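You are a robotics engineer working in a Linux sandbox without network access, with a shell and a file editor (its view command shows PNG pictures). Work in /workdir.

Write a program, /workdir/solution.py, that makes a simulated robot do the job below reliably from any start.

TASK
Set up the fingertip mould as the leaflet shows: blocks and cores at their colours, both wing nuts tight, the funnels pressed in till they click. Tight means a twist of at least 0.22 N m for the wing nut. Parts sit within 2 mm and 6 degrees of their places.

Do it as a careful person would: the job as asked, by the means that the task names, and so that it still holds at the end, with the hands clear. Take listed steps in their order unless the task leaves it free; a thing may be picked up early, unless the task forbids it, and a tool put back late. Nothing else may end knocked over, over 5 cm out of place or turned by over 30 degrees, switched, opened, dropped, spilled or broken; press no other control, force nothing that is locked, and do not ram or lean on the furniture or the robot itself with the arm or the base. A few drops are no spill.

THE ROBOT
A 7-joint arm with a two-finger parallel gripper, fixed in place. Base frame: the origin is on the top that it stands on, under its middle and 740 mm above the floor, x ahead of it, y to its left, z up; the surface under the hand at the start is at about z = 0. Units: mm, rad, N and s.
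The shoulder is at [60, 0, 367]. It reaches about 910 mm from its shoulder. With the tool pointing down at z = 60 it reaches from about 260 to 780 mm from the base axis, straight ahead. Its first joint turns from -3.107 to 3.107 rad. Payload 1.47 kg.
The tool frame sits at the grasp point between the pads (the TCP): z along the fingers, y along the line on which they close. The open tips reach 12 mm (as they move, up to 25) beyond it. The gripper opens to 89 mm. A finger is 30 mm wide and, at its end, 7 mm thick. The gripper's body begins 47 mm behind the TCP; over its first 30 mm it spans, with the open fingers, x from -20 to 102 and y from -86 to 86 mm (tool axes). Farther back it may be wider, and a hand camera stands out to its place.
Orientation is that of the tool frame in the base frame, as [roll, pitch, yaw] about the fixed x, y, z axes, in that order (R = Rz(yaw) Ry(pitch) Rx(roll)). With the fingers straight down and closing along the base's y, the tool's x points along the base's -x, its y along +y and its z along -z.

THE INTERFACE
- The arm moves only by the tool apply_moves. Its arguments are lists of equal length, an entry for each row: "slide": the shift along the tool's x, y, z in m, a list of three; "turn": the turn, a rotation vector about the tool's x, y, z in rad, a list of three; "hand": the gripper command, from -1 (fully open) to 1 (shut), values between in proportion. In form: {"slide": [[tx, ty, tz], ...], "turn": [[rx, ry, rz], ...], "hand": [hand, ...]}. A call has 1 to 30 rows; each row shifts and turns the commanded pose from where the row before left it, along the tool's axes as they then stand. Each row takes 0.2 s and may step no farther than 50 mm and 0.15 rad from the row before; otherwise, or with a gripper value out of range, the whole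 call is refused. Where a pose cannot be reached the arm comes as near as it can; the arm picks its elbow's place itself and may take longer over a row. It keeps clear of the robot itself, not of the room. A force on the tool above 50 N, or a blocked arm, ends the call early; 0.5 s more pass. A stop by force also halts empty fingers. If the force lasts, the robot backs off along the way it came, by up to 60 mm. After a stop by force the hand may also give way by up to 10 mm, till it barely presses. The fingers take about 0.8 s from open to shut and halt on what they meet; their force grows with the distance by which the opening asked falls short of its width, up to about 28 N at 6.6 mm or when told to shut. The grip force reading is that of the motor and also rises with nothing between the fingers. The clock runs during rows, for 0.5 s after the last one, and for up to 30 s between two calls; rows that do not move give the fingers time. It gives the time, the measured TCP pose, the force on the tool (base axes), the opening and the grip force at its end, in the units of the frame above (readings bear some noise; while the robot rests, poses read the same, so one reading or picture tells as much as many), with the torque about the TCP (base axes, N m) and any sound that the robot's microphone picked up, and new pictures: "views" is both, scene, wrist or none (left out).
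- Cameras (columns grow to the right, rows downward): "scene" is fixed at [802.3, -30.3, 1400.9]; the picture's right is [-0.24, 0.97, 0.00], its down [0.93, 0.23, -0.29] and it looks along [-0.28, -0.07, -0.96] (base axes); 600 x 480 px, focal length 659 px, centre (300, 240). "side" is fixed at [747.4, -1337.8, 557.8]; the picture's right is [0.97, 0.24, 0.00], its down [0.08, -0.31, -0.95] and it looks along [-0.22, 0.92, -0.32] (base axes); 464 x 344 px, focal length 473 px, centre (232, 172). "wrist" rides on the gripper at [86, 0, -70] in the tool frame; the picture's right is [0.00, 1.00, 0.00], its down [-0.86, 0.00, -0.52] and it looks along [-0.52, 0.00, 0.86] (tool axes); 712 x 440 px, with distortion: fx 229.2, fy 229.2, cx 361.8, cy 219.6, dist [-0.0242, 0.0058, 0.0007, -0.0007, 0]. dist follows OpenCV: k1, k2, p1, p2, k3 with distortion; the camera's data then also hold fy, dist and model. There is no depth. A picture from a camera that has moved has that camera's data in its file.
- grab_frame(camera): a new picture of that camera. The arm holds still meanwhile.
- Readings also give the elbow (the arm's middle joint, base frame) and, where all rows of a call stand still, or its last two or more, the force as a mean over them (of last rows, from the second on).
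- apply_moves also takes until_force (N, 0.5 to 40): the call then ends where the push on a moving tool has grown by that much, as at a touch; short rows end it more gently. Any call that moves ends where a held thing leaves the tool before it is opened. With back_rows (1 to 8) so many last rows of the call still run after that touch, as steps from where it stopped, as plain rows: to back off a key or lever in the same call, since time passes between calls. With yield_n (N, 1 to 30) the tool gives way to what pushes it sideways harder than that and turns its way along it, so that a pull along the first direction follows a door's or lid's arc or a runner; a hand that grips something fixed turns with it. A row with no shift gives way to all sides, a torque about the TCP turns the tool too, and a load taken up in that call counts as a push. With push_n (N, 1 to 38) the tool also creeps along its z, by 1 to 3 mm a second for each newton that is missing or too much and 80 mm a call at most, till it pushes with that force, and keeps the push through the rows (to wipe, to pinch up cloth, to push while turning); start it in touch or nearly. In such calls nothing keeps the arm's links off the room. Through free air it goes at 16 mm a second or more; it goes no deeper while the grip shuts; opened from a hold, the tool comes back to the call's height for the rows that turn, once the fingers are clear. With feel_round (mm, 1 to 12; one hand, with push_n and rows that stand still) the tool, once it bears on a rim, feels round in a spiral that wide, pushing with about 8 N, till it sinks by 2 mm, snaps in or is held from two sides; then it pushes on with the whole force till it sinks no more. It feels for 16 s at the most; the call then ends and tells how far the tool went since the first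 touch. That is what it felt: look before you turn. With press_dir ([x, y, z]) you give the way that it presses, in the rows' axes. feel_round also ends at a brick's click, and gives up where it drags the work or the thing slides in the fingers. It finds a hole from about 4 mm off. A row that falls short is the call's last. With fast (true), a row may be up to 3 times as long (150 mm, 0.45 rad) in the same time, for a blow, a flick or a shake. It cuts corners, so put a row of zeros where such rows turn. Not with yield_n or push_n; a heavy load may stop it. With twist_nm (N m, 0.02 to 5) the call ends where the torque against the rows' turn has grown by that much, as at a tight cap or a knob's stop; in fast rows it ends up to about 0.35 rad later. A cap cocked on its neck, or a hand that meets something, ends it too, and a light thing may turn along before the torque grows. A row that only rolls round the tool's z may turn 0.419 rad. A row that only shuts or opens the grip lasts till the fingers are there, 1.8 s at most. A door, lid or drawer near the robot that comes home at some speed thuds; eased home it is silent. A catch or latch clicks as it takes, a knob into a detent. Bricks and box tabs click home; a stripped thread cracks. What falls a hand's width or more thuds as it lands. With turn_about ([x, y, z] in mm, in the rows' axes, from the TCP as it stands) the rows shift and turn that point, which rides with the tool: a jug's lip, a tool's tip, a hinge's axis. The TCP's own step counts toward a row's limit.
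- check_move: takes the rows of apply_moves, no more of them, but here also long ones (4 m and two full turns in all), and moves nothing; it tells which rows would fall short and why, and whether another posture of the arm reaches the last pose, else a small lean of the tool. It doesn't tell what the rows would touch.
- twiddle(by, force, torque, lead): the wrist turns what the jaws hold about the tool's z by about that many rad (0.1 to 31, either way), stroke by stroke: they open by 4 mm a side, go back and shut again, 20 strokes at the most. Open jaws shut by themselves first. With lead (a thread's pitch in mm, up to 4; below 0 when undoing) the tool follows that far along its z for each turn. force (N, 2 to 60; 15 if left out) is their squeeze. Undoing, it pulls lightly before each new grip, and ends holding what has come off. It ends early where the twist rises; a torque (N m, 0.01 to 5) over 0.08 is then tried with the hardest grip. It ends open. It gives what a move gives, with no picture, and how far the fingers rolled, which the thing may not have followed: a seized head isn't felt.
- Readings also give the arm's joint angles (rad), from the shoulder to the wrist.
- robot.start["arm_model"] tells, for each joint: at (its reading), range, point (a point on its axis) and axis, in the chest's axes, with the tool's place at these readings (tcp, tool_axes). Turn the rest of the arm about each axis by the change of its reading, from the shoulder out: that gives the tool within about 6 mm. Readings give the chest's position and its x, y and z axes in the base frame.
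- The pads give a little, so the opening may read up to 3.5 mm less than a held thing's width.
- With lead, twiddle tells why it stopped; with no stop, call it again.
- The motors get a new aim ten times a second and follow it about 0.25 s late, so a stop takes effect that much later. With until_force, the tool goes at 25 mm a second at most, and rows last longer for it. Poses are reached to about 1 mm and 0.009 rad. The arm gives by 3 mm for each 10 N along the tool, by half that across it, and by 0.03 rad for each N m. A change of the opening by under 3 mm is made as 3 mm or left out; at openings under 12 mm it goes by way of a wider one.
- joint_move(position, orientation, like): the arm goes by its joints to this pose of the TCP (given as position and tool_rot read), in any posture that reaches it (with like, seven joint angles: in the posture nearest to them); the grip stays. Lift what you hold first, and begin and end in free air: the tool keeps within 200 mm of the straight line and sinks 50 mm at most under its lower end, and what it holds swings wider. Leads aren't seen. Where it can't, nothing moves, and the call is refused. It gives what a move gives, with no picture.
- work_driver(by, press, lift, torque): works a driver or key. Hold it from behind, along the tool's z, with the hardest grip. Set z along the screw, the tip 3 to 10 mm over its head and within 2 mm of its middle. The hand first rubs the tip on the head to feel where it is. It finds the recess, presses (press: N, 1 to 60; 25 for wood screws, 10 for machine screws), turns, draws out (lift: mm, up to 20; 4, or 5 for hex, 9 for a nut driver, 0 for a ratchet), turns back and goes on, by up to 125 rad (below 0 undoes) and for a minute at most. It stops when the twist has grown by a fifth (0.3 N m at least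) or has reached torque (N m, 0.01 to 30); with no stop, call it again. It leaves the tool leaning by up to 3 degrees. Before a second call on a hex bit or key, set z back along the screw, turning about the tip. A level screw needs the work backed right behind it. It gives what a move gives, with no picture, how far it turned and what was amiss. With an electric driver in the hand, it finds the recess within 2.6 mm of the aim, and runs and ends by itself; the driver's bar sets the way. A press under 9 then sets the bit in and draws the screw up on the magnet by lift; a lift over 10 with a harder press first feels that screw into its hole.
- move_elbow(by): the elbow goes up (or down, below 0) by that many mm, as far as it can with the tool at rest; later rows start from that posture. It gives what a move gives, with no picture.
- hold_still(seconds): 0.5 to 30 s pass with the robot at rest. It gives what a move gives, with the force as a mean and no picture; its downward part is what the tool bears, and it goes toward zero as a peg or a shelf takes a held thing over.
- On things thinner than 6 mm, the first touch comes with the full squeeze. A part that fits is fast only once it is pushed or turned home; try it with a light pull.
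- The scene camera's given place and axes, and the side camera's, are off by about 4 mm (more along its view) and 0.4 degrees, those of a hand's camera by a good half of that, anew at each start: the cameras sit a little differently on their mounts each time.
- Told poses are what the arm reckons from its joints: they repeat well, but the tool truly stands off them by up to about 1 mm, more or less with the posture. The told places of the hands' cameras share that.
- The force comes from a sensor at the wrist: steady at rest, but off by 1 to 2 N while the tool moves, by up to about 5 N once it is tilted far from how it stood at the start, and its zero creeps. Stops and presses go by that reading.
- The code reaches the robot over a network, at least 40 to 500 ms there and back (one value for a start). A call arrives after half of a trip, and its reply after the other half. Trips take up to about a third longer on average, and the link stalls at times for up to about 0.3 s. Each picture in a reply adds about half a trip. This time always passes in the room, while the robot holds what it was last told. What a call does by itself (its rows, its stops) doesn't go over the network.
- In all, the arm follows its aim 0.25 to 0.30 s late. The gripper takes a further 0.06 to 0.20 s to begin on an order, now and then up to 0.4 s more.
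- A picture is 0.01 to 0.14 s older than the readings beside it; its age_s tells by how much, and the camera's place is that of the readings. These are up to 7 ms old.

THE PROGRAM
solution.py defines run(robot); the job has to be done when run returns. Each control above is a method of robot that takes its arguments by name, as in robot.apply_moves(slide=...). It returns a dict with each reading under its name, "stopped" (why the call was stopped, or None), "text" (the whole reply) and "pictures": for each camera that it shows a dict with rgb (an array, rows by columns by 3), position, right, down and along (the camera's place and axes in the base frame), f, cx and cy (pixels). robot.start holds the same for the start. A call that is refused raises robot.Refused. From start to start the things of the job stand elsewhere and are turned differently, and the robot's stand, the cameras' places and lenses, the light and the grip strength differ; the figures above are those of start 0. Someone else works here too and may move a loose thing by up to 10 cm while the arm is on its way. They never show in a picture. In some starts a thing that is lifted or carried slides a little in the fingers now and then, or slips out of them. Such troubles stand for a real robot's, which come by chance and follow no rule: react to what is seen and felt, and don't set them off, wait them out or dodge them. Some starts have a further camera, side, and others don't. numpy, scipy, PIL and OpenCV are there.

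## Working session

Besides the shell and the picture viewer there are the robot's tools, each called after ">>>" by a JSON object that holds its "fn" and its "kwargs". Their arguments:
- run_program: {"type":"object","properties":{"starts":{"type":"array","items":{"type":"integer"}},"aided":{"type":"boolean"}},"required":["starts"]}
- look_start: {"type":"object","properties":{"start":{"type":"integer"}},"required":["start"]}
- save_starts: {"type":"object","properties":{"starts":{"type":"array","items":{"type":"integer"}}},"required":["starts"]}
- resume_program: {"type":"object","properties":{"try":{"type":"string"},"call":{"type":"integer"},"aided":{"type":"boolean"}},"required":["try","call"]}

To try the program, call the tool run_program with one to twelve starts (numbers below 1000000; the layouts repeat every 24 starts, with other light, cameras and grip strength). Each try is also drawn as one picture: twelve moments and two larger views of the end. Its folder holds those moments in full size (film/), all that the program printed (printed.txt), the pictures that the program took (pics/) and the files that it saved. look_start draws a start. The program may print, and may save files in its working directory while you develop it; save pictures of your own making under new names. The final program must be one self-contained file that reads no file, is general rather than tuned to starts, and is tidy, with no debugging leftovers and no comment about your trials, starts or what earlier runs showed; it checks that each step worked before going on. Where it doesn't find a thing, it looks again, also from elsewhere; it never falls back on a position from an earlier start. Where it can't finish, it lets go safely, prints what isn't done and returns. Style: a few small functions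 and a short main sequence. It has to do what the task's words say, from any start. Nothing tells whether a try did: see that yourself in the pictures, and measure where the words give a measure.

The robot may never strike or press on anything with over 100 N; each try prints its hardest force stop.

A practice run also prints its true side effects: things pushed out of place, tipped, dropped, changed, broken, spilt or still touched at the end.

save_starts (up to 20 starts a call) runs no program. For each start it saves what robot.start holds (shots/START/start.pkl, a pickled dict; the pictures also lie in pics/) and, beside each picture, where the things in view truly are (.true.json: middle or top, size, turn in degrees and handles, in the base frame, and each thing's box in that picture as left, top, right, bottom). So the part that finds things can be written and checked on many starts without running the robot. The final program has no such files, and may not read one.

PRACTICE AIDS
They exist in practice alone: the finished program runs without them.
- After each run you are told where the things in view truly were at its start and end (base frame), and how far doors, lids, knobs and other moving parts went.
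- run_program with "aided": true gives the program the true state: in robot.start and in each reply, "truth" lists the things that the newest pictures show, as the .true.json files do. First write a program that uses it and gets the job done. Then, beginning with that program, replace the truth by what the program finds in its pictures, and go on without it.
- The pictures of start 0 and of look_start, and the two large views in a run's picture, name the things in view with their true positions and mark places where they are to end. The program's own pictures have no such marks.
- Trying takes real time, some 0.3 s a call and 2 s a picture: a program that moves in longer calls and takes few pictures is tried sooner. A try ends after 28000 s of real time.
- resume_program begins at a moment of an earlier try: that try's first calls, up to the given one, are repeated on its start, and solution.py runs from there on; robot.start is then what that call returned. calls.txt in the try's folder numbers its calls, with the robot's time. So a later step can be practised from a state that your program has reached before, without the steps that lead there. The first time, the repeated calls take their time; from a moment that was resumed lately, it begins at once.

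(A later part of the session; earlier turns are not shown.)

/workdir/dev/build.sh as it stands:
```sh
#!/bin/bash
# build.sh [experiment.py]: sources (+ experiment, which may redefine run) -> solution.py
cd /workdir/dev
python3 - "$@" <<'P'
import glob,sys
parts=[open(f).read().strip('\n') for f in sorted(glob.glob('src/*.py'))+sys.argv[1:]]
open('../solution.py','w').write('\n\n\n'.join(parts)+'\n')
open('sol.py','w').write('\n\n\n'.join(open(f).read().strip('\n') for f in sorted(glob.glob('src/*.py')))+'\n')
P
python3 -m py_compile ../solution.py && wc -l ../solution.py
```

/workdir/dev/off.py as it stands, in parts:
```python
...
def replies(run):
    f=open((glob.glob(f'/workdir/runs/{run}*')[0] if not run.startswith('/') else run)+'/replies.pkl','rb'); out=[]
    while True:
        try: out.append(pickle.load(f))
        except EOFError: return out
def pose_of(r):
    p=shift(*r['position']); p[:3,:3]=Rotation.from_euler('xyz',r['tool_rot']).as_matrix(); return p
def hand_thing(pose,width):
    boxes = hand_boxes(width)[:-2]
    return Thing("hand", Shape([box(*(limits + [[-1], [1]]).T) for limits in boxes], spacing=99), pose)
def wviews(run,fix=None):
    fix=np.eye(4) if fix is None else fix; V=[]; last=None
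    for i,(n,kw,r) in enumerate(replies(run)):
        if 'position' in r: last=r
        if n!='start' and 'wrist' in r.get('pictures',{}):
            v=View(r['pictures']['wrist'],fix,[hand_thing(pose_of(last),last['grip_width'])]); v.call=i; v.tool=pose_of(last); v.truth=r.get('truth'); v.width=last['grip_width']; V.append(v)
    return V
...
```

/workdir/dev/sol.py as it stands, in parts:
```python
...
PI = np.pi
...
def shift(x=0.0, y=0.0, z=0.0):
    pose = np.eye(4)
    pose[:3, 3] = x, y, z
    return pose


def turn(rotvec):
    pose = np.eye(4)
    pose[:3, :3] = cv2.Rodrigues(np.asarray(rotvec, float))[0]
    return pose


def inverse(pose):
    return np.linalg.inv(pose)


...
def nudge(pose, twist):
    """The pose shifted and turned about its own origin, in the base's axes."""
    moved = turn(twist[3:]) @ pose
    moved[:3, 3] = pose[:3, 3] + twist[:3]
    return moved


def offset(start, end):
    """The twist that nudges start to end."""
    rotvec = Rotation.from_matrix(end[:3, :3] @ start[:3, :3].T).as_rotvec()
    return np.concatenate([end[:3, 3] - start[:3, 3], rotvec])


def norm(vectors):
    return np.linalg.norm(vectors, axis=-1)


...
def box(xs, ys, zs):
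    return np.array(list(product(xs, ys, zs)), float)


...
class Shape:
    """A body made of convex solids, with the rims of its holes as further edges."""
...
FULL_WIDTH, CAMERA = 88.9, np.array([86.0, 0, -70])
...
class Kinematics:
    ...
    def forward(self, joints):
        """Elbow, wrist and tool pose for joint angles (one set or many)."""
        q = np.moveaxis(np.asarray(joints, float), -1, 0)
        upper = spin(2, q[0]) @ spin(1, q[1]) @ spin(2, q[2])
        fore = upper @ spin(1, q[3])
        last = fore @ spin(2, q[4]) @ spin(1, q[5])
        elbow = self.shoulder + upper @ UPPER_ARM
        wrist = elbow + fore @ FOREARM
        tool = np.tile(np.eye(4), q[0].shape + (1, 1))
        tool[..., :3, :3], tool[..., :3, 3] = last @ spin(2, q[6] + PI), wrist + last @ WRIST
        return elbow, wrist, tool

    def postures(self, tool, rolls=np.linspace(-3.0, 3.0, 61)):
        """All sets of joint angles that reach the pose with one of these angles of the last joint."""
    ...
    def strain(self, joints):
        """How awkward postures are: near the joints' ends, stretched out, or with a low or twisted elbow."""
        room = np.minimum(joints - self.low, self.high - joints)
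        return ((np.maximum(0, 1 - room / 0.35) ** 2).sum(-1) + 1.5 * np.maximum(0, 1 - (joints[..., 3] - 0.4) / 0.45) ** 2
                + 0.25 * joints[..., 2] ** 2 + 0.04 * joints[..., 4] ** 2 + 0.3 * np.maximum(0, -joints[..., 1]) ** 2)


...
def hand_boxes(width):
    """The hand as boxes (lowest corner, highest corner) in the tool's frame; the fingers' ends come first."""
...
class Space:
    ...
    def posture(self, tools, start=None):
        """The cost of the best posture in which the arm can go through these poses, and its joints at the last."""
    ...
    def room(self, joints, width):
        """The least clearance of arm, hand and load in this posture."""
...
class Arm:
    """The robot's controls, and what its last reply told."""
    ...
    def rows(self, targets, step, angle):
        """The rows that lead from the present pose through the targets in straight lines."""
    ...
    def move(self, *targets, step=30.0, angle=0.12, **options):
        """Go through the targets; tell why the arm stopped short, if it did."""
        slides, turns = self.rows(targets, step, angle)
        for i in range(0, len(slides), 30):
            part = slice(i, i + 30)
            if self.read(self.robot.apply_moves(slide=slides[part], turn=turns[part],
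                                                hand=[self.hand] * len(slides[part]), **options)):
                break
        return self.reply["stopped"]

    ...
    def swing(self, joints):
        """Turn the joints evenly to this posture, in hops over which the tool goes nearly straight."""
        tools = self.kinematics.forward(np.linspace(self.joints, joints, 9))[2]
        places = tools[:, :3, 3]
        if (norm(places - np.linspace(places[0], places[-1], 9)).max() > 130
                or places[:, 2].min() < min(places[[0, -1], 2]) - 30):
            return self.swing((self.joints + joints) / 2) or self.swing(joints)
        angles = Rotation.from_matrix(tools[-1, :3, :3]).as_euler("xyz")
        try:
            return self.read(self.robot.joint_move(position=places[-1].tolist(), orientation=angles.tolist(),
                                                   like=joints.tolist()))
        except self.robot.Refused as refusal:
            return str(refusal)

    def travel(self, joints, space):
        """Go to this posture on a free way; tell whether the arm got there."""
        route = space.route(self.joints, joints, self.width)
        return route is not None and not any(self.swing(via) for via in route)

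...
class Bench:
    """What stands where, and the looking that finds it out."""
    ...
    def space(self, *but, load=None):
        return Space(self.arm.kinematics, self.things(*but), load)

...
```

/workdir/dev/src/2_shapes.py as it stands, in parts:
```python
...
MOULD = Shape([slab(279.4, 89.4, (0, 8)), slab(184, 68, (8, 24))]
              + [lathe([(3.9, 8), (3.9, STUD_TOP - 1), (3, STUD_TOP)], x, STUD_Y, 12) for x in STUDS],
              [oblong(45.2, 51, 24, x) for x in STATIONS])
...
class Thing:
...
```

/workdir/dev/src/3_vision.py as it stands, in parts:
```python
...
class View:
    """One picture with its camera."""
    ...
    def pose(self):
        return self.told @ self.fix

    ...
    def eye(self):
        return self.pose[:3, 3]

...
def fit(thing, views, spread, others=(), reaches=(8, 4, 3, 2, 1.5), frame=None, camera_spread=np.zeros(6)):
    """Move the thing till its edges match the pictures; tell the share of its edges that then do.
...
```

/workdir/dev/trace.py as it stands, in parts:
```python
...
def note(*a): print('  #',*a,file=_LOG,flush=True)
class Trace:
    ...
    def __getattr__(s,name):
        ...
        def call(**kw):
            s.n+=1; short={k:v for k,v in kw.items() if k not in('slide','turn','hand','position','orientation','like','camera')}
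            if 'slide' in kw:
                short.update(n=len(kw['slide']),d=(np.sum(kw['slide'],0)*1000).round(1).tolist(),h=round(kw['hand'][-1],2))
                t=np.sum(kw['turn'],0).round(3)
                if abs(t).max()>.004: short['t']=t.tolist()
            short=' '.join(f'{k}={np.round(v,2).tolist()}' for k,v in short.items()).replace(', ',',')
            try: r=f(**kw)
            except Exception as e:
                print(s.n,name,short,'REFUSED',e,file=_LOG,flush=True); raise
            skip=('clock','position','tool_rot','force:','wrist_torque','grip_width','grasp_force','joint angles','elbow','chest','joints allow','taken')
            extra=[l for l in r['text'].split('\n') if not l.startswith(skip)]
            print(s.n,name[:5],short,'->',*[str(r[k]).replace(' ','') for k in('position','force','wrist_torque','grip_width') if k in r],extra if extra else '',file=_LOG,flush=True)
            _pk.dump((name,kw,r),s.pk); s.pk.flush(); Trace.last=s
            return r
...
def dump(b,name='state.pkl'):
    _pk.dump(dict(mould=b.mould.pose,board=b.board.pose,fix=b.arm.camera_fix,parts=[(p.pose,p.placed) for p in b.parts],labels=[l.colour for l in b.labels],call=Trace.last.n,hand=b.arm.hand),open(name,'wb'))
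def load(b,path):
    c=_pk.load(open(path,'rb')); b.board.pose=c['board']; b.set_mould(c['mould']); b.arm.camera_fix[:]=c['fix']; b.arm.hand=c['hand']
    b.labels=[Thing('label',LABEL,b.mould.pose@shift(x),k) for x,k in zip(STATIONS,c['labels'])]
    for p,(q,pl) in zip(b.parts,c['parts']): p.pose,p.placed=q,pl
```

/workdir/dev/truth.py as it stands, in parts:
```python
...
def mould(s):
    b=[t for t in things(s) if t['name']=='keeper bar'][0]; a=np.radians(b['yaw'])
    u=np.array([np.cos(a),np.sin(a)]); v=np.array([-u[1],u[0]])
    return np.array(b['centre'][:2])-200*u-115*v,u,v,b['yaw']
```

View /workdir/start0/pics/000_scene.png

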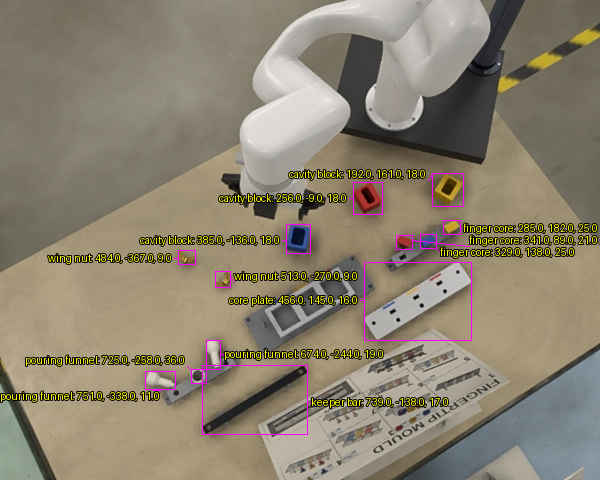

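```bash
cd /workdir/dev; cat > n1.py <<'E'
from off import *
R=replies('013_start12'); K=Kinematics(R[0][2])
print(R[0][2]['text'][:1500])
last=None; cmd=None
for i,(n,kw,r) in enumerate(R):
    if n=='joint_move':
        cmd=shift(*kw['position']); cmd[:3,:3]=Rotation.from_euler('xyz',kw['orientation']).as_matrix()
    if n=='apply_moves' and cmd is not None:
        for s,t in zip(kw['slide'],kw['turn']): cmd=cmd@shift(*np.array(s)*1000)@turn(t)
    if 'position' in r:
        last=r
        if cmd is not None and i>28:
            e=offset(cmd,pose_of(r)); f=offset(cmd,K.forward(r['joint angles'])[2])
            print(i,n[:5],'read-cmd',e[:3].round(2),(e[3:]*1000).round(1),' fk-cmd',f[:3].round(2),(f[3:]*1000).round(1))
    if 'wrist' in r.get('pictures',{}) and last:
        v=View(r['pictures']['wrist']); c=inverse(pose_of(last))@v.told
        s=''
        if cmd is not None:
            d=inverse(cmd)@v.told; s=(d[:3,3].round(2),(Rotation.from_matrix(d[:3,:3]).as_rotvec()*1000).round(1))
        print(i,'   cam in read',c[:3,3].round(2),(Rotation.from_matrix(c[:3,:3]).as_rotvec()*1000).round(1),'in cmd',*s)
E
python3 n1.py
```

```text
clock: 0.0
position: [435.3, 308.5, 297.7]
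tool_rot: [3.141, 0.0, -3.14]
force: [0.0, 0.0, 0.0]
wrist_torque: [0.0, 0.0, 0.0]
grip_width: 88.8
grasp_force: 0.0
joint angles: [0.511, 0.084, 0.182, 2.03, -0.017, 1.03, -2.442]
elbow: [122.0, 46.1, 655.1]
chest position: [-0.1, -0.1, 367.0]
chest axes: [[1.0, 0.0004, 0.0], [-0.0004, 1.0, 0.0], [0.0, 0.0, 1.0]]
0    cam in read [ 86.8    0.28 -69.8 ] [-425.5 -427.  1528.8] in cmd
3    cam in read [ 86.31  -0.13 -70.03] [-426.  -425.9 1527.9] in cmd [ 86.24  -1.32 -69.8 ] [-427.5 -421.1 1527.3]
6    cam in read [ 84.97  -0.09 -70.06] [-426.2 -426.4 1527.5] in cmd [ 84.17   0.02 -70.23] [-426.  -423.7 1528.3]
8    cam in read [ 85.54   0.43 -69.88] [-425.7 -423.7 1526.3] in cmd [ 86.39   0.67 -70.06] [-424.1 -427.8 1525.3]
10    cam in read [ 86.08  -1.22 -69.79] [-425.6 -424.9 1529.1] in cmd [ 86.32  -1.17 -69.48] [-428.1 -425.3 1526.2]
12    cam in read [ 84.94   0.02 -69.83] [-424.7 -426.2 1531. ] in cmd [ 85.46  -0.77 -69.26] [-427.9 -428.4 1527.4]
14    cam in read [ 85.28  -0.47 -70.17] [-427.7 -420.2 1527.9] in cmd [ 85.77  -1.89 -70.56] [-428.4 -422.8 1529.5]
16    cam in read [ 86.56  -0.2  -70.37] [-426.  -424.7 1529.3] in cmd [ 86.97   0.08 -70.26] [-427.4 -426.3 1527.3]
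19    cam in read [ 85.4   -0.59 -70.2 ] [-426.7 -424.8 1529.1] in cmd [ 86.03  -0.03 -70.54] [-428.1 -423.3 1528.4]
21    cam in read [ 84.93   0.51 -70.05] [-424.2 -425.7 1528.6] in cmd [ 85.42   0.33 -70.34] [-420.4 -424.9 1530. ]
29    cam in read [ 85.39  -0.73 -70.  ] [-426.2 -426.1 1529.2] in cmd [ 85.3   -1.41 -70.14] [-424.7 -421.  1527.3]
30 apply read-cmd [-0.14 -0.08  0.31] [-1.   0.   4.5]  fk-cmd [-0.1   0.02  0.41] [-1.   0.   4.6]
31 apply read-cmd [ 0.49 -0.05  0.63] [-1.  -3.6 -3. ]  fk-cmd [-0.22 -0.01  0.6 ] [-0.7 -3.9 -1.8]
32 apply read-cmd [-0.38 -0.12 -0.36] [-1.   5.  -0.5]  fk-cmd [-1.15  0.32 -0.74] [-0.7  5.7  0.4]
33 apply read-cmd [-0.45  0.21  0.36] [-1.   1.4  1. ]  fk-cmd [-0.6  -0.   -0.08] [-0.6  1.4 -0.9]
34 apply read-cmd [-0.57  0.2   0.18] [-1.  -2.2  2.5]  fk-cmd [-0.59  0.36  0.17] [-0.6 -2.   2.3]
35 apply read-cmd [-0.65  0.02  0.09] [-1.1 -5.8  4.1]  fk-cmd [-0.9 -0.2 -0.3] [-0.7 -5.6  3.8]
36 apply read-cmd [0.08 0.35 0.11] [-1.   2.8 -2.4]  fk-cmd [ 0.01  0.18 -0.09] [-0.9  3.3 -4.3]
37 apply read-cmd [0.11 0.08 0.03] [-1.  -0.8 -1.9]  fk-cmd [ 0.43 -0.34 -0.36] [-0.8 -1.  -1.2]
38 apply read-cmd [ 0.03 -0.19 -0.05] [-1.  -4.3 -1.4]  fk-cmd [ 0.46 -0.61 -0.44] [-0.8 -4.6 -0.7]
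39 apply read-cmd [0.43 0.21 1.05] [-1.  -4.3 -1.4]  fk-cmd [0.07 1.13 1.28] [ 1.4 -4.4 -0.9]
40 apply read-cmd [0.31 0.54 0.65] [ 1.  -4.4 -1.4]  fk-cmd [1.03 0.34 0.77] [ 0.9 -5.5 -3.1]
41 apply read-cmd [-0.01  0.26  0.65] [-1.  -1.3 -0.4]  fk-cmd [-0.6  -0.35  0.31] [-2.4 -0.5  0.4]
42    cam in read [ 85.7   -0.87 -69.7 ] [-426.2 -426.4 1528.2] in cmd [ 86.03  -0.94 -70.27] [-428.  -426.3 1528.8]
43 joint read-cmd [ 0.06 -0.29  0.17] [-3.5 -1.1  2. ]  fk-cmd [-0.29  0.17 -0.18] [-4.3 -0.5  4. ]
44 joint read-cmd [ 0.53 -0.15  0.31] [-4.9 -2.2  1.5]  fk-cmd [ 0.   -0.16  0.04] [-4.1 -1.4  2.3]
45 apply read-cmd [-0.13 -0.29  0.31] [-1.7  0.7  3. ]  fk-cmd [-0.71 -0.45 -0.11] [-2.4  1.3  4.4]
46 apply read-cmd [0.1  0.26 0.02] [1.4 3.7 4.5]  fk-cmd [-0.34  0.09 -0.33] [0.5 5.3 3.9]
47 apply read-cmd [-0.26 -0.69 -0.67] [-2.4  1.4 -2. ]  fk-cmd [-0.6  -0.78 -0.77] [-2.8  2.1 -4.2]
48 apply read-cmd [-0.42 -0.23 -0.07] [ 0.7  4.4 -0.5]  fk-cmd [-0.5  -0.74 -0.13] [ 0.6  4.2 -3. ]
49    cam in read [ 85.76   0.73 -70.17] [-425.2 -426.5 1527.8] in cmd [ 86.04   0.9  -70.04] [-429.1 -423.9 1529.4]
50 apply read-cmd [ 0.09 -0.9  -0.28] [-1.9 -1.3  0.9]  fk-cmd [ 0.19 -1.07 -0.3 ] [-2.9 -0.8 -0.1]
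51 apply read-cmd [ 0.58 -0.27 -0.48] [ 2.4 -0.8  2.3]  fk-cmd [ 0.95  0.21 -0.46] [ 2.5 -2.1  3. ]
52 apply read-cmd [ 0.07 -0.25 -0.08] [ 6.8 -0.3  3.7]  fk-cmd [-0.03 -0.43 -0.32] [5.7 0.  4.5]
53 apply read-cmd [-0.34 -0.02  0.13] [-2.9 -0.7 -2.8]  fk-cmd [-0.16 -0.51 -0.18] [-2.7  1.5 -4.9]
54 apply read-cmd [0.27 0.33 2.43] [ 1.5  1.8 -1.4]  fk-cmd [0.55 0.91 2.44] [ 2.1  0.1 -0.5]
55 apply read-cmd [-0.43 -0.17  2.43] [ 1.5  1.8 -1.4]  fk-cmd [-1.06 -0.53  1.87] [ 0.9  2.8 -0.5]
56 apply read-cmd [-0.08  0.16  2.43] [ 1.5  1.8 -1.4]  fk-cmd [-0.67 -0.42  1.84] [-0.   2.2 -2. ]
57    cam in read [ 85.76   0.81 -69.87] [-424.5 -425.7 1528.1] in cmd [ 85.7    0.9  -72.17] [-426.8 -425.9 1529.6]
58 apply read-cmd [-0.08  0.16  2.43] [ 1.5  1.8 -1.4]  fk-cmd [-0.67 -0.4   1.84] [ 0.1  2.2 -2. ]
59 joint read-cmd [-0.09  0.1  -0.33] [-1.4 -1.3  6.5]  fk-cmd [ 0.27 -0.02 -0.13] [-1.1 -1.4  5.8]
60 joint read-cmd [-0.31 -0.13  0.12] [-1.8  5.7  1.8]  fk-cmd [-0.58  0.89  0.5 ] [1.5 5.3 1.9]
61 apply read-cmd [0.08 0.13 0.14] [3.1 2.9 0.7]  fk-cmd [-0.52  0.27 -0.07] [3.2 4.9 1.5]
62 apply read-cmd [-0.22 -0.2   0.15] [ 0.9 -3.6 -0.4]  fk-cmd [-0.33 -0.72 -0.55] [ 1.1 -4.6  0.7]
63 apply read-cmd [-0.53 -0.43  0.27] [1.1 2.  0.4]  fk-cmd [-1.01 -0.31  0.05] [ 0.3  1.3 -0.7]
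64 apply read-cmd [ 0.06 -0.07  0.49] [-0.8  7.6 -0.7]  fk-cmd [-0.24 -0.31 -0.02] [-0.5  7.2 -0. ]
65    cam in read [ 85.59  -0.97 -69.87] [-425.9 -424.6 1528.2] in cmd [ 85.6   -0.32 -70.28] [-420.7 -431.3 1526.7]
66 apply read-cmd [-0.23  0.17  0.82] [-1.   1.   0.4]  fk-cmd [-1.06 -0.01  0.49] [-2.3  0.6  2.7]
67 apply read-cmd [-0.53  0.52  0.04] [-1.2 -5.6  1.6]  fk-cmd [-1.36 -0.09 -0.46] [-3.3 -5.3  3.9]
68 apply read-cmd [ 0.17 -0.23  0.46] [-1.   0.   2.7]  fk-cmd [ 0.13 -0.5   0.03] [-2.3  0.   1.1]
69 apply read-cmd [-0.43 -0.18  0.68] [-0.8  5.6  3.9]  fk-cmd [ 0.1  -0.56  0.09] [-2.2  4.9  4. ]
70 apply read-cmd [-0.03  0.35  0.49] [ 2.2  6.1 -4. ]  fk-cmd [0.15 0.19 0.72] [ 3.5  5.1 -3.5]
71 apply read-cmd [ 0.17 -0.3   0.41] [-2.  -0.4 -2.8]  fk-cmd [ 0.41 -0.69  0.35] [-1.3 -0.2 -3.7]
72 apply read-cmd [-0.53 -0.14  0.73] [ 1.   0.1 -1.7]  fk-cmd [-1.04 -0.65  0.19] [ 0.8  0.2 -1.8]
73 apply read-cmd [ 0.27 -0.19 -0.15] [ 4.   0.6 -0.5]  fk-cmd [ 0.66 -1.13 -0.53] [ 3.5 -0.  -1.3]
74 apply read-cmd [-0.13 -0.64 -0.33] [-1.   0.2  0.6]  fk-cmd [-0.28 -0.24  0.08] [ 0.4  0.7 -0.4]
75 apply read-cmd [-0.23 -0.04  0.77] [1.  0.1 0.6]  fk-cmd [-0.45 -0.34  0.44] [-0.2  1.8  0.3]
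76 apply read-cmd [ 0.07 -0.07  0.37] [1.  0.1 0.6]  fk-cmd [0.06 0.08 0.21] [-0.1  1.1  0.3]
77 apply read-cmd [-0.61 -0.77  0.07] [-1.   0.2  0.6]  fk-cmd [ 0.3  -0.42 -0.01] [ 0.7 -0.1  1.2]
78    cam in read [ 85.89  -0.36 -70.33] [-425.  -425.2 1528.8] in cmd [ 85.16  -0.99 -70.31] [-425.8 -425.9 1528. ]
79 joint read-cmd [ 0.34 -0.52 -0.3 ] [2.1 3.7 0.2]  fk-cmd [ 0.02 -0.58 -0.66] [ 1.3  3.6 -0.3]
```

```bash
cd /workdir/dev; cat > n2.py <<'E'
from off import *
R=replies('013_start12'); K=Kinematics(R[0][2])
cmd=None
for i,(n,kw,r) in enumerate(R):
    if n=='joint_move':
        cmd=shift(*kw['position']); cmd[:3,:3]=Rotation.from_euler('xyz',kw['orientation']).as_matrix()
    if n=='apply_moves' and cmd is not None:
        for s,t in zip(kw['slide'],kw['turn']): cmd=cmd@shift(*np.array(s)*1000)@turn(t)
    if 'position' in r and (23<i<42 or 59<i<78):
        print(i,n[:1],cmd[:3,3].round(1),Rotation.from_matrix(cmd[:3,:3]).as_euler('xyz').round(3),r['position'],r['tool_rot'],r['joint angles'])
print(R[40][2]['text']); print(R[40][2].keys())
E
python3 n2.py
```

```text
24 j [215.3 365.7 100.1] [ 3.142 -0.     1.563] [215.4, 365.6, 99.9] [3.14, 0.004, 1.562] [1.204, 0.255, -0.031, 2.513, 0.016, 0.377, -0.403]
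25 a [215.3 365.7 100.3] [-3.14  -0.004  1.563] [215.1, 365.6, 100.7] [-3.137, -0.004, 1.562] [1.194, 0.251, -0.023, 2.517, 0.031, 0.374, -0.419]
26 a [215.5 365.8  99.6] [3.139 0.    1.564] [215.7, 366.1, 99.5] [3.141, 0.003, 1.56] [1.203, 0.257, -0.03, 2.51, 0.016, 0.377, -0.403]
27 a [215.2 365.3 100.2] [ 3.139 -0.003  1.566] [214.7, 365.1, 100.2] [3.136, 0.0, 1.565] [1.206, 0.251, -0.031, 2.519, 0.01, 0.368, -0.401]
28 a [215.8 365.9 100.1] [-3.138 -0.003  1.564] [215.5, 366.1, 99.9] [-3.14, -0.007, 1.567] [1.194, 0.253, -0.023, 2.519, 0.028, 0.365, -0.421]
30 a [214.9 364.8  75.3] [-3.14   0.004  1.561] [214.8, 364.7, 75.6] [-3.14, 0.005, 1.566] [1.194, 0.333, -0.021, 2.505, 0.021, 0.309, -0.412]
31 a [214.8 365.2  74.8] [ 3.142 -0.001  1.56 ] [215.3, 365.1, 75.4] [3.138, 0.0, 1.557] [1.201, 0.333, -0.026, 2.51, 0.017, 0.297, -0.398]
32 a [214.2 365.1  74.5] [-3.138 -0.001  1.567] [213.8, 365.0, 74.1] [-3.133, 0.0, 1.567] [1.18, 0.339, -0.005, 2.506, 0.035, 0.3, -0.426]
33 a [215.1 365.2  75.4] [ 3.137 -0.001  1.565] [214.6, 365.4, 75.8] [3.138, 0.0, 1.566] [1.199, 0.333, -0.024, 2.51, 0.016, 0.297, -0.403]
34 a [215.2 364.9  39.7] [ 3.14  -0.001  1.563] [214.6, 365.1, 39.9] [3.138, 0.0, 1.566] [1.189, 0.456, -0.014, 2.485, 0.016, 0.199, -0.405]
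35 a [215.2 364.9  39.9] [-3.139 -0.001  1.562] [214.6, 364.9, 40.0] [3.138, 0.0, 1.566] [1.189, 0.456, -0.014, 2.487, 0.016, 0.197, -0.405]
36 a [215.3 365.   40. ] [-3.136 -0.001  1.56 ] [215.4, 365.4, 40.1] [-3.133, 0.0, 1.558] [1.164, 0.457, 0.005, 2.48, 0.03, 0.208, -0.417]
37 a [214.6 364.7  40. ] [ 3.139 -0.001  1.567] [214.7, 364.8, 40.0] [3.138, 0.0, 1.565] [1.187, 0.456, -0.014, 2.487, 0.014, 0.197, -0.405]
38 a [214.6 365.   40. ] [-3.141 -0.001  1.566] [214.6, 364.8, 40.0] [3.138, 0.0, 1.565] [1.187, 0.456, -0.014, 2.487, 0.014, 0.197, -0.405]
39 a [214.6 365.   40. ] [-3.141 -0.001  1.566] [215.0, 365.2, 41.1] [3.138, 0.0, 1.565] [1.187, 0.452, -0.012, 2.485, 0.014, 0.201, -0.403]
40 a [214.7 365.   68. ] [-3.141 -0.001  1.566] [215.0, 365.5, 68.7] [3.138, -0.002, 1.565] [1.187, 0.356, -0.016, 2.506, 0.007, 0.276, -0.398]
41 a [214.7 364.9  93. ] [-3.141 -0.001  1.566] [214.7, 365.2, 93.7] [3.141, 0.0, 1.566] [1.182, 0.272, -0.01, 2.517, 0.007, 0.354, -0.401]
60 j [186.7 458.3 100.1] [ 3.142 -0.     1.537] [186.4, 458.2, 100.2] [-3.136, 0.002, 1.539] [1.208, 0.429, 0.089, 2.218, -0.066, 0.497, -0.192]
61 a [187.  458.5 100. ] [ 3.136 -0.002  1.535] [187.1, 458.6, 100.1] [3.139, -0.005, 1.536] [1.213, 0.428, 0.084, 2.224, -0.073, 0.487, -0.183]
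62 a [186.6 458.2  99.9] [3.139 0.003 1.536] [186.4, 458.0, 100.1] [3.135, 0.002, 1.536] [1.222, 0.428, 0.077, 2.224, -0.084, 0.492, -0.171]
63 a [186.9 458.5  99.9] [-3.138  0.001  1.538] [186.4, 458.1, 100.2] [-3.136, 0.0, 1.538] [1.208, 0.429, 0.089, 2.22, -0.068, 0.497, -0.188]
64 a [187.2 458.8  99.8] [3.14  0.001 1.537] [187.3, 458.7, 100.3] [-3.136, 0.002, 1.536] [1.206, 0.431, 0.089, 2.217, -0.068, 0.499, -0.19]
66 a [186.1 458.1  74.6] [ 3.134 -0.001  1.536] [185.9, 458.3, 75.4] [3.135, 0.0, 1.536] [1.227, 0.494, 0.072, 2.215, -0.098, 0.435, -0.159]
67 a [186.2 457.9  74.3] [ 3.141 -0.001  1.534] [185.7, 458.4, 74.3] [3.135, 0.0, 1.536] [1.227, 0.497, 0.072, 2.215, -0.098, 0.433, -0.159]
68 a [186.5 457.5  75. ] [-3.136 -0.001  1.533] [186.7, 457.3, 75.5] [-3.136, 0.0, 1.536] [1.208, 0.494, 0.084, 2.215, -0.082, 0.438, -0.178]
69 a [185.8 458.3  74.6] [-3.142 -0.001  1.532] [185.4, 458.1, 75.3] [-3.136, 0.0, 1.536] [1.21, 0.496, 0.084, 2.213, -0.084, 0.438, -0.176]
70 a [186.6 458.3  39.4] [ 3.136 -0.001  1.531] [186.6, 458.6, 39.9] [-3.141, -0.003, 1.527] [1.225, 0.593, 0.065, 2.194, -0.103, 0.353, -0.152]
71 a [186.  457.7  39.6] [3.135 0.002 1.539] [186.2, 457.4, 40.0] [3.135, 0.004, 1.536] [1.234, 0.592, 0.058, 2.194, -0.112, 0.36, -0.148]
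72 a [185.8 458.3  39.7] [-3.141 -0.002  1.538] [185.3, 458.2, 40.4] [-3.141, -0.003, 1.536] [1.225, 0.592, 0.068, 2.197, -0.106, 0.353, -0.155]
73 a [186.5 458.2  39.3] [3.141 0.001 1.537] [186.8, 458.0, 39.2] [-3.141, -0.003, 1.536] [1.222, 0.595, 0.066, 2.196, -0.106, 0.351, -0.159]
74 a [185.7 458.2  40.2] [3.141 0.004 1.535] [185.6, 457.6, 39.9] [3.141, 0.005, 1.536] [1.227, 0.593, 0.066, 2.19, -0.106, 0.365, -0.154]
75 a [185.7 458.2  40.2] [3.141 0.004 1.535] [185.5, 458.2, 41.0] [3.141, 0.003, 1.536] [1.225, 0.592, 0.068, 2.19, -0.106, 0.367, -0.155]
76 a [185.7 458.3  68.2] [3.141 0.004 1.535] [185.8, 458.2, 68.6] [3.141, 0.003, 1.536] [1.213, 0.515, 0.082, 2.206, -0.099, 0.428, -0.161]
77 a [185.7 458.4  93.2] [3.141 0.004 1.535] [185.1, 457.6, 93.3] [3.141, 0.005, 1.536] [1.203, 0.447, 0.094, 2.218, -0.091, 0.483, -0.168]
clock: 83.7
position: [215.0, 365.5, 68.7]
tool_rot: [3.138, -0.002, 1.565]
force: [-0.1, 0.2, -1.2]
wrist_torque: [-0.03, 0.0, -0.01]
grip_width: 49.9
grasp_force: 27.4
joint angles: [1.187, 0.356, -0.016, 2.506, 0.007, 0.276, -0.398]
elbow: [117.0, 139.9, 623.2]
joints allow a turn about the tool's z of: [4.014, -3.491]
chest position: [-0.1, -0.1, 367.0]
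chest axes: [[1.0, 0.0, 0.0], [0.0, 1.0, 0.0], [0.0, 0.0, 1.0]]
dict_keys(['stopped', 'text', 'clock', 'position', 'tool_rot', 'force', 'wrist_torque', 'grip_width', 'grasp_force', 'joint angles', 'elbow', "joints allow a turn about the tool's z of", 'chest position', 'chest axes', 'truth', 'pictures'])
```

```bash
cd /workdir/dev; cat > e5.py <<'E'
def run(robot):
    robot=Trace(robot); a=Arm(robot); b=Bench(a)
    load(b,'/workdir/runs/013_start12/s0.pkl')
    tool=b.mould.pose@shift(0,0,110)@turn(Z*PI/2)@turn(Y*PI)
    sp=b.space(); best=None
    for k in (0,PI):
        t=tool@turn(Z*k); c,j=sp.posture([t],a.joints)
        if best is None or c<best[0]: best=c,j
    a.travel(best[1],sp)
    rg=np.random.default_rng(0); off=np.zeros(3)
    for i in range(36):
        new=rg.uniform(-1,1,3)*(3 if i<18 else 15)
        robot.apply_moves(slide=[((new-off)/1000).tolist()],turn=[[0,0,0]],hand=[-1],views='wrist'); off=new
E
./build.sh trace.py e5.py; head -30 ../runs/013_start12/calls.txt | cut -c1-150; python3 -c "
import pickle;print(pickle.load(open('/workdir/runs/013_start12/s0.pkl','rb'))['call'])"
```

```text
1273 ../solution.py
1 0.1 s grab_frame
2 3.0 s joint_move
3 3.2 s grab_frame
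4 6.3 s joint_move
5 8.5 s joint_move
6 8.7 s grab_frame
7 11.6 s joint_move
8 11.8 s grab_frame
9 16.8 s joint_move
10 17.0 s grab_frame
11 21.2 s joint_move
12 21.4 s grab_frame
13 23.2 s joint_move
14 23.4 s grab_frame
15 26.9 s joint_move
16 27.1 s grab_frame
17 29.7 s joint_move
18 32.1 s joint_move
19 32.4 s grab_frame
20 35.8 s joint_move
21 36.0 s grab_frame
22 63.0 s apply_moves
23 65.3 s joint_move
24 67.5 s joint_move
25 68.4 s apply_moves
26 69.3 s apply_moves
27 70.2 s apply_moves
28 71.1 s apply_moves
29 71.3 s grab_frame
30 72.3 s apply_moves
21
```

>>> {"fn": "resume_program", "kwargs": {"try": "013_start12", "call": 21, "aided": true}}

```text
start 12: the program crashed; ended at 38 s after 1 calls; force stops 0; side effects: none; picture: runs/014_start12/film.png
truly, at the start (base frame, mm): cavity block middle [216.0, 366.0, 18.0], turned -90.0 degrees; finger core middle [198.0, 159.0, 21.0], turned 150.0 degrees; cavity block middle [187.0, 459.0, 18.0], turned -92.0 degrees; finger core middle [487.0, 421.0, 21.0], turned 130.0 degrees; cavity block middle [146.0, 234.0, 18.0], turned -163.0 degrees; finger core middle [245.0, 267.0, 21.0], turned -131.0 degrees; core plate middle [425.0, 280.0, 16.0], turned -90.0 degrees; keeper bar middle [425.0, -120.0, 17.0], turned -90.0 degrees; wing nut middle [201.0, -176.0, 9.0], turned 76.0 degrees; wing nut middle [229.0, -264.0, 9.0], turned 20.0 degrees; pouring funnel middle [363.0, -184.0, 11.0], turned -23.0 degrees; pouring funnel middle [248.0, -131.0, 11.0], turned -166.0 degrees; pouring funnel middle [504.0, -217.0, 11.0], turned -44.0 degrees; leaflet middle [578.0, 109.0, 133.0], turned -88.0 degrees
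truly, at the end (base frame, mm): cavity block middle [216.0, 366.0, 18.0], turned -90.0 degrees; finger core middle [198.0, 159.0, 21.0], turned 150.0 degrees; cavity block middle [187.0, 459.0, 18.0], turned -92.0 degrees; finger core middle [487.0, 421.0, 21.0], turned 130.0 degrees; cavity block middle [146.0, 234.0, 18.0], turned -163.0 degrees; finger core middle [245.0, 267.0, 21.0], turned -131.0 degrees; core plate middle [425.0, 280.0, 16.0], turned -90.0 degrees; keeper bar middle [425.0, -120.0, 17.0], turned -90.0 degrees; wing nut middle [201.0, -176.0, 9.0], turned 76.0 degrees; wing nut middle [229.0, -264.0, 9.0], turned 20.0 degrees; pouring funnel middle [363.0, -184.0, 11.0], turned -23.0 degrees; pouring funnel middle [248.0, -131.0, 11.0], turned -166.0 degrees; pouring funnel middle [504.0, -217.0, 11.0], turned -44.0 degrees; leaflet middle [578.0, 109.0, 133.0], turned -88.0 degrees
Traceback (most recent call last):
  File "solution.py", line 1273, in run
    robot.apply_moves(slide=[((new-off)/1000).tolist()],turn=[[0,0,0]],hand=[-1],views='wrist'); off=new
    ~~~~~~~~~~~~~~~~~^^^^^^^^^^^^^^^^^^^^^^^^^^^^^^^^^^^^^^^^^^^^^^^^^^^^^^^^^^^^^^^^^^^^^^^^^^
  File "solution.py", line 1226, in call
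    short=' '.join(f'{k}={np.round(v,2).tolist()}' for k,v in short.items()).replace(', ',',')
          ~~~~~~~~^^^^^^^^^^^^^^^^^^^^^^^^^^^^^^^^^^^^^^^^^^^^^^^^^^^^^^^^^^
  File "solution.py", line 1226, in <genexpr>
    short=' '.join(f'{k}={np.round(v,2).tolist()}' for k,v in short.items()).replace(', ',',')
                          ~~~~~~~~^^^^^
numpy._core._exceptions._UFuncNoLoopError: ufunc 'multiply' did not contain a loop with signature matching types (dtype('<U5'), dtype('float64')) -> None
```

```bash
cd /workdir/dev; sed -i "s/'orientation','like','camera')/'orientation','like','camera','views')/" trace.py; ./build.sh trace.py e5.py
```

```text
1273 ../solution.py
```

>>> {"fn": "resume_program", "kwargs": {"try": "013_start12", "call": 21, "aided": true}}

```text
start 12: the program ran to its end; ended at 75 s after 37 calls; force stops 0; side effects: none; picture: runs/015_start12/film.png
truly, at the start (base frame, mm): cavity block middle [216.0, 366.0, 18.0], turned -90.0 degrees; finger core middle [198.0, 159.0, 21.0], turned 150.0 degrees; cavity block middle [187.0, 459.0, 18.0], turned -92.0 degrees; finger core middle [487.0, 421.0, 21.0], turned 130.0 degrees; cavity block middle [146.0, 234.0, 18.0], turned -163.0 degrees; finger core middle [245.0, 267.0, 21.0], turned -131.0 degrees; core plate middle [425.0, 280.0, 16.0], turned -90.0 degrees; keeper bar middle [425.0, -120.0, 17.0], turned -90.0 degrees; wing nut middle [201.0, -176.0, 9.0], turned 76.0 degrees; wing nut middle [229.0, -264.0, 9.0], turned 20.0 degrees; pouring funnel middle [363.0, -184.0, 11.0], turned -23.0 degrees; pouring funnel middle [248.0, -131.0, 11.0], turned -166.0 degrees; pouring funnel middle [504.0, -217.0, 11.0], turned -44.0 degrees; leaflet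 middle [578.0, 109.0, 133.0], turned -88.0 degrees
truly, at the end (base frame, mm): cavity block middle [216.0, 366.0, 18.0], turned -90.0 degrees; finger core middle [198.0, 159.0, 21.0], turned 150.0 degrees; cavity block middle [187.0, 459.0, 18.0], turned -92.0 degrees; finger core middle [487.0, 421.0, 21.0], turned 130.0 degrees; cavity block middle [146.0, 234.0, 18.0], turned -163.0 degrees; finger core middle [245.0, 267.0, 21.0], turned -131.0 degrees; core plate middle [425.0, 280.0, 16.0], turned -90.0 degrees; keeper bar middle [425.0, -120.0, 17.0], turned -90.0 degrees; wing nut middle [201.0, -176.0, 9.0], turned 76.0 degrees; wing nut middle [229.0, -264.0, 9.0], turned 20.0 degrees; pouring funnel middle [363.0, -184.0, 11.0], turned -23.0 degrees; pouring funnel middle [248.0, -131.0, 11.0], turned -166.0 degrees; pouring funnel middle [504.0, -217.0, 11.0], turned -44.0 degrees; leaflet middle [578.0, 109.0, 133.0], turned -88.0 degrees
```

```bash
cd /workdir/dev; cat > n3.py <<'E'
from off import *
R=replies('015_start12'); K=Kinematics(R[0][2]); c=pickle.load(open('../runs/013_start12/s0.pkl','rb'))
cmd=None; rows=[]
for i,(n,kw,r) in enumerate(R):
    if n=='joint_move':
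        cmd=shift(*kw['position']); cmd[:3,:3]=Rotation.from_euler('xyz',kw['orientation']).as_matrix()
    if n=='apply_moves':
        for s,t in zip(kw['slide'],kw['turn']): cmd=cmd@shift(*np.array(s)*1000)@turn(t)
        v=View(r['pictures']['wrist'],c['fix'],[hand_thing(pose_of(r),r['grip_width'])])
        m=Thing('m',MOULD,c['mould']); q=fit(m,[v],[3,3,3,.01,.01,.01],reaches=(4,3,2,1.5,1.5))
        cam=c['mould']@inverse(m.pose)@v.pose   # true camera
        rows.append((cam,v.told,pose_of(r),cmd,K.forward(r['joint angles'])[2]))
for k,name in enumerate(['told','read','cmd','fk'],1):
    rel=[inverse(r[k])@r[0] for r in rows]; ref=rel[0]
    # error at a point 60 mm beyond the tcp
    E=[]
    for r,x in zip(rows,rel):
        est=r[k]@ref; T=inverse(rows[0][0])@rows[0][2]@shift(z=60)
        E.append(offset(r[0]@T,est@T))
    E=np.array(E); print(name,E.std(0)*[1,1,1,1000,1000,1000]); 
    if name in('cmd','read','told'): print(((E-E.mean(0))*[1,1,1,1000,1000,1000]).round(1)[:14].T)
E
python3 n3.py
```

```text
told [0.157 0.176 0.112 0.907 1.328 0.414]
[[-0.2 -0.1  0.1  0.2 -0.1  0.2 -0.2  0.2  0.1  0.1  0.1 -0.2  0.  -0. ]
 [-0.1 -0.  -0.1 -0.1 -0.   0.1 -0.   0.2 -0.  -0.1  0.  -0.1  0.3  0. ]
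 [-0.   0.   0.1 -0.   0.1  0.2  0.  -0.1 -0.1  0.2 -0.  -0.1 -0.1 -0.1]
 [-1.5 -0.6 -0.   1.2 -0.1 -0.5  0.2 -0.7  0.4 -0.4 -0.   0.2 -1.6 -1. ]
 [-1.  -1.8 -0.2 -1.6 -0.8  0.  -0.1 -0.5 -2.3 -0.8  1.1  0.8  0.1 -1.4]
 [ 0.3  0.1 -0.4 -0.5  0.3 -0.1 -0.2  0.4 -0.2 -0.   0.1 -0.1  0.3  0.5]]
read [0.135 0.172 0.124 1.16  1.384 0.714]
[[-0.3  0.1  0.1  0.2  0.1 -0.1 -0.   0.1  0.1 -0.2  0.1  0.1  0.1  0.1]
 [-0.3  0.   0.2 -0.2 -0.  -0.  -0.1  0.  -0.1 -0.   0.   0.   0.1  0.1]
 [ 0.1  0.2  0.  -0.1 -0.  -0.1  0.2  0.1  0.  -0.1  0.1 -0.2  0.  -0.1]
 [-1.  -0.5  0.2  0.9 -0.1 -0.7  0.7 -1.1  0.6 -0.3  0.3  0.6 -1.8 -0.6]
 [-0.9 -1.6 -0.7 -1.1 -0.4  0.1 -1.  -0.8 -1.9 -0.2  1.7  0.2  0.6 -1.8]
 [ 0.5  0.3  0.1  0.1  0.5  0.8 -0.6 -0.9 -0.3 -1.4  0.2  0.4  1.   0.9]]
cmd [0.403 0.329 0.318 1.211 1.968 0.614]
[[-0.3 -0.7  0.3 -0.5 -0.7 -0.2 -0.5  0.2  0.1  0.4  0.2 -0.2 -0.5  0.1]
 [-0.2 -0.   0.7  0.1 -1.  -0.1  0.1  0.1  0.2 -0.   0.3  0.3 -0.4 -0. ]
 [-0.2 -0.1 -0.  -0.2 -0.3 -0.1 -0.5 -0.4  0.2 -0.  -0.4  0.3 -0.2  0.5]
 [-1.3 -0.8 -0.1  0.6 -0.4 -1.   0.4 -1.4  0.3 -0.6  0.   0.3 -2.1 -0.9]
 [ 0.7 -0.   0.9  0.5  1.3  1.7  2.6  0.8 -1.3  1.4  3.3  1.9  2.2 -0.2]
 [ 0.3  0.1 -0.  -0.1  0.3  0.6 -0.8  1.  -0.5  0.5  0.1  0.2  0.8  0.7]]
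fk [0.502 0.252 0.245 0.946 1.993 1.065]
```

```bash
cd /workdir/dev
cat > src/5_arm.py <<'E'
# --------------------------------------------------------------------------------------- arm

class Arm:
    """The robot's controls, the pose that it is told to hold (aim), and what its last reply told."""

    def __init__(self, robot):
        self.robot, self.kinematics = robot, Kinematics(robot.start)
        self.hand, self.camera_fix = -1.0, np.eye(4)
        self.read(robot.start)
        self.aim = self.pose

    def read(self, reply):
        self.reply, self.width = reply, reply["grip_width"]
        self.joints, self.force = np.array(reply["joint angles"]), np.array(reply.get("mean force", reply["force"]))
        self.pose = shift(*reply["position"])
        self.pose[:3, :3] = Rotation.from_euler("xyz", reply["tool_rot"]).as_matrix()
        return reply["stopped"]

    def move(self, target, step=30.0, angle=0.12, **options):
        """Go straight to a pose; tell why the arm stopped short, if it did."""
        start, twist = self.aim, offset(self.aim, target)
        count = int(max(norm(twist[:3]) / step, norm(twist[3:]) / angle)) + 1
        rows = [twist.reshape(2, 3) @ nudge(start, twist * k / count)[:3, :3] / count for k in range(count)]
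        self.aim = target
        for i in range(0, count, 30):
            slides, turns = np.stack(rows[i:i + 30], 1)
            if self.read(self.robot.apply_moves(slide=(slides / 1000).tolist(), turn=turns.tolist(),
                                                hand=[self.hand] * len(slides), **options)):
                weights = twist * [1, 1, 1, 2500, 2500, 2500]
                self.aim = nudge(start, twist * (offset(start, self.pose) @ weights) / (twist @ weights + 1e-9))
                break
        if norm(offset(self.aim, self.pose) * [1, 1, 1, 100, 100, 100]) > 8:
            self.aim = self.pose
        return self.reply["stopped"]

    def stay(self, rows=1, **options):
        return self.read(self.robot.apply_moves(slide=[[0, 0, 0]] * rows, turn=[[0, 0, 0]] * rows,
                                                hand=[self.hand] * rows, **options))

    def open_to(self, width):
        self.hand = float(np.clip(1 - 2 * width / FULL_WIDTH, -1, 1))
        self.stay()

    def hop(self, joints):
        """Go by the joints to this posture; tell whether the robot would and did."""
        tool = self.kinematics.forward(joints)[2]
        angles = Rotation.from_matrix(tool[:3, :3]).as_euler("xyz")
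        try:
            stopped = self.read(self.robot.joint_move(position=tool[:3, 3].tolist(), orientation=angles.tolist(),
                                                      like=joints.tolist()))
        except self.robot.Refused:
            return False
        self.aim = self.pose if stopped else tool
        return not stopped

    def swing(self, joints, splits=2):
        """Turn the joints evenly to this posture, in hops over which the tool goes nearly straight."""
        places = self.kinematics.forward(np.linspace(self.joints, joints, 9))[2][:, :3, 3]
        if (norm(places - np.linspace(places[0], places[-1], 9)).max() > 130
                or places[:, 2].min() < min(places[[0, -1], 2]) - 30):
            return self.swing((self.joints + joints) / 2, splits) and self.swing(joints, splits)
        return self.hop(joints) or (splits > 0 and self.swing((self.joints + joints) / 2, splits - 1)
                                    and self.swing(joints, splits - 1))

    def travel(self, joints, space):
        """Go to this posture on a free way; tell whether the arm got there."""
        route = space.route(self.joints, joints, self.width)
        return route is not None and all(self.swing(via) for via in route)

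    def look(self):
        """A picture from the hand's camera."""
        self.stay(views="wrist")
        boxes = hand_boxes(self.width)[:-2]
        hand = Thing("hand", Shape([box(*(limits + [[-1], [1]]).T) for limits in boxes], spacing=99), self.pose)
        return View(self.reply["pictures"]["wrist"], self.camera_fix, [hand])
E
python3 - <<'E'
s=open('trace.py').read()
s=s.replace("print(s.n,name,short,'REFUSED',e,file=_LOG,flush=True)","print(s.n,name,short,'REFUSED',e,np.round(kw.get('like',0),2),'from',s.q,file=_LOG,flush=True)")
s=s.replace("_pk.dump((name,kw,r),s.pk); s.pk.flush(); Trace.last=s","_pk.dump((name,kw,r),s.pk); s.pk.flush(); Trace.last=s; s.q=r.get('joint angles',s.q)")
s=s.replace("s.n=0;","s.n=0; s.q=robot.start['joint angles']; Trace.last=s;")
open('trace.py','w').write(s)
E
cat > e5.py <<'E'
def run(robot):
    robot=Trace(robot); a=Arm(robot); b=Bench(a); a.hand=1.0
    load(b,'/workdir/runs/013_start12/s1.pkl'); a.hand=1.0
    q1=a.joints.copy(); q2=np.array([ 0.892,0.232,-0.797,2.302,-2.626,-0.634,1.276])
    for f in (1,.5,.25,.5,.75,1,0,1):
        ok=a.hop(q1+(q2-q1)*f); note(f,ok,a.joints-(q1+(q2-q1)*f))
    # random hops in free air
    sp=b.space(); rg=np.random.default_rng(1); out=[]
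    n=0
    while n<120:
        r=rg.uniform(230,650); az=rg.uniform(-1.2,1.2)
        t=shift(60+r*np.cos(az),r*np.sin(az),rg.uniform(120,330))@turn(Z*rg.uniform(-PI,PI))@turn(Y*(PI+rg.normal()*.4))
        P=a.kinematics.postures(t)
        if not len(P): continue
        P=P[np.argsort(a.kinematics.strain(P))[:max(1,len(P)//2)]]; q=P[rg.integers(len(P))]
        if abs(q-a.joints).max()>2.5: continue
        S=np.linspace(a.joints,q,12)
        if min(sp.room(x,50) for x in S)<50: continue
        pl=a.kinematics.forward(S)[2][:,:3,3]
        dev=norm(pl-np.linspace(pl[0],pl[-1],12)).max(); sink=min(pl[[0,-1],2])-pl[:,2].min()
        if dev>150 or sink>35: continue
        n+=1; q0=a.joints.copy(); ok=a.hop(q); out.append((q0,q,ok,a.joints.copy(),dev,sink))
    _pk.dump(out,open('hops.pkl','wb'))
E
./build.sh trace.py e5.py
```

```text
1280 ../solution.py
```

>>> {"fn": "resume_program", "kwargs": {"try": "013_start12", "call": 79, "aided": true}}

```text
start 12: the program ran to its end; ended at 464 s after 128 calls; force stops 0; side effects: none; picture: runs/016_start12/film.png
truly, at the start (base frame, mm): cavity block middle [216.0, 366.0, 18.0], turned -90.0 degrees; finger core middle [198.0, 159.0, 21.0], turned 150.0 degrees; cavity block middle [187.0, 459.0, 18.0], turned -92.0 degrees; finger core middle [487.0, 421.0, 21.0], turned 130.0 degrees; cavity block middle [146.0, 234.0, 18.0], turned -163.0 degrees; finger core middle [245.0, 267.0, 21.0], turned -131.0 degrees; core plate middle [425.0, 280.0, 16.0], turned -90.0 degrees; keeper bar middle [425.0, -120.0, 17.0], turned -90.0 degrees; wing nut middle [201.0, -176.0, 9.0], turned 76.0 degrees; wing nut middle [229.0, -264.0, 9.0], turned 20.0 degrees; pouring funnel middle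 [363.0, -184.0, 11.0], turned -23.0 degrees; pouring funnel middle [248.0, -131.0, 11.0], turned -166.0 degrees; pouring funnel middle [504.0, -217.0, 11.0], turned -44.0 degrees; leaflet middle [578.0, 109.0, 133.0], turned -88.0 degrees
truly, at the end (base frame, mm): cavity block middle [310.0, 140.0, 26.0], turned 90.0 degrees; finger core middle [198.0, 159.0, 21.0], turned 150.0 degrees; cavity block middle [456.0, -268.0, 22.0], turned -159.0 degrees; finger core middle [487.0, 421.0, 21.0], turned 130.0 degrees; cavity block middle [146.0, 234.0, 18.0], turned -163.0 degrees; finger core middle [245.0, 267.0, 21.0], turned -131.0 degrees; core plate middle [425.0, 280.0, 16.0], turned -90.0 degrees; keeper bar middle [425.0, -120.0, 17.0], turned -90.0 degrees; wing nut middle [201.0, -176.0, 9.0], turned 76.0 degrees; wing nut middle [229.0, -264.0, 9.0], turned 20.0 degrees; pouring funnel middle [363.0, -184.0, 11.0], turned -23.0 degrees; pouring funnel middle [248.0, -131.0, 11.0], turned -166.0 degrees; pouring funnel middle [562.0, -198.0, 11.0], turned 169.0 degrees; leaflet middle [578.0, 109.0, 133.0], turned -88.0 degrees
```

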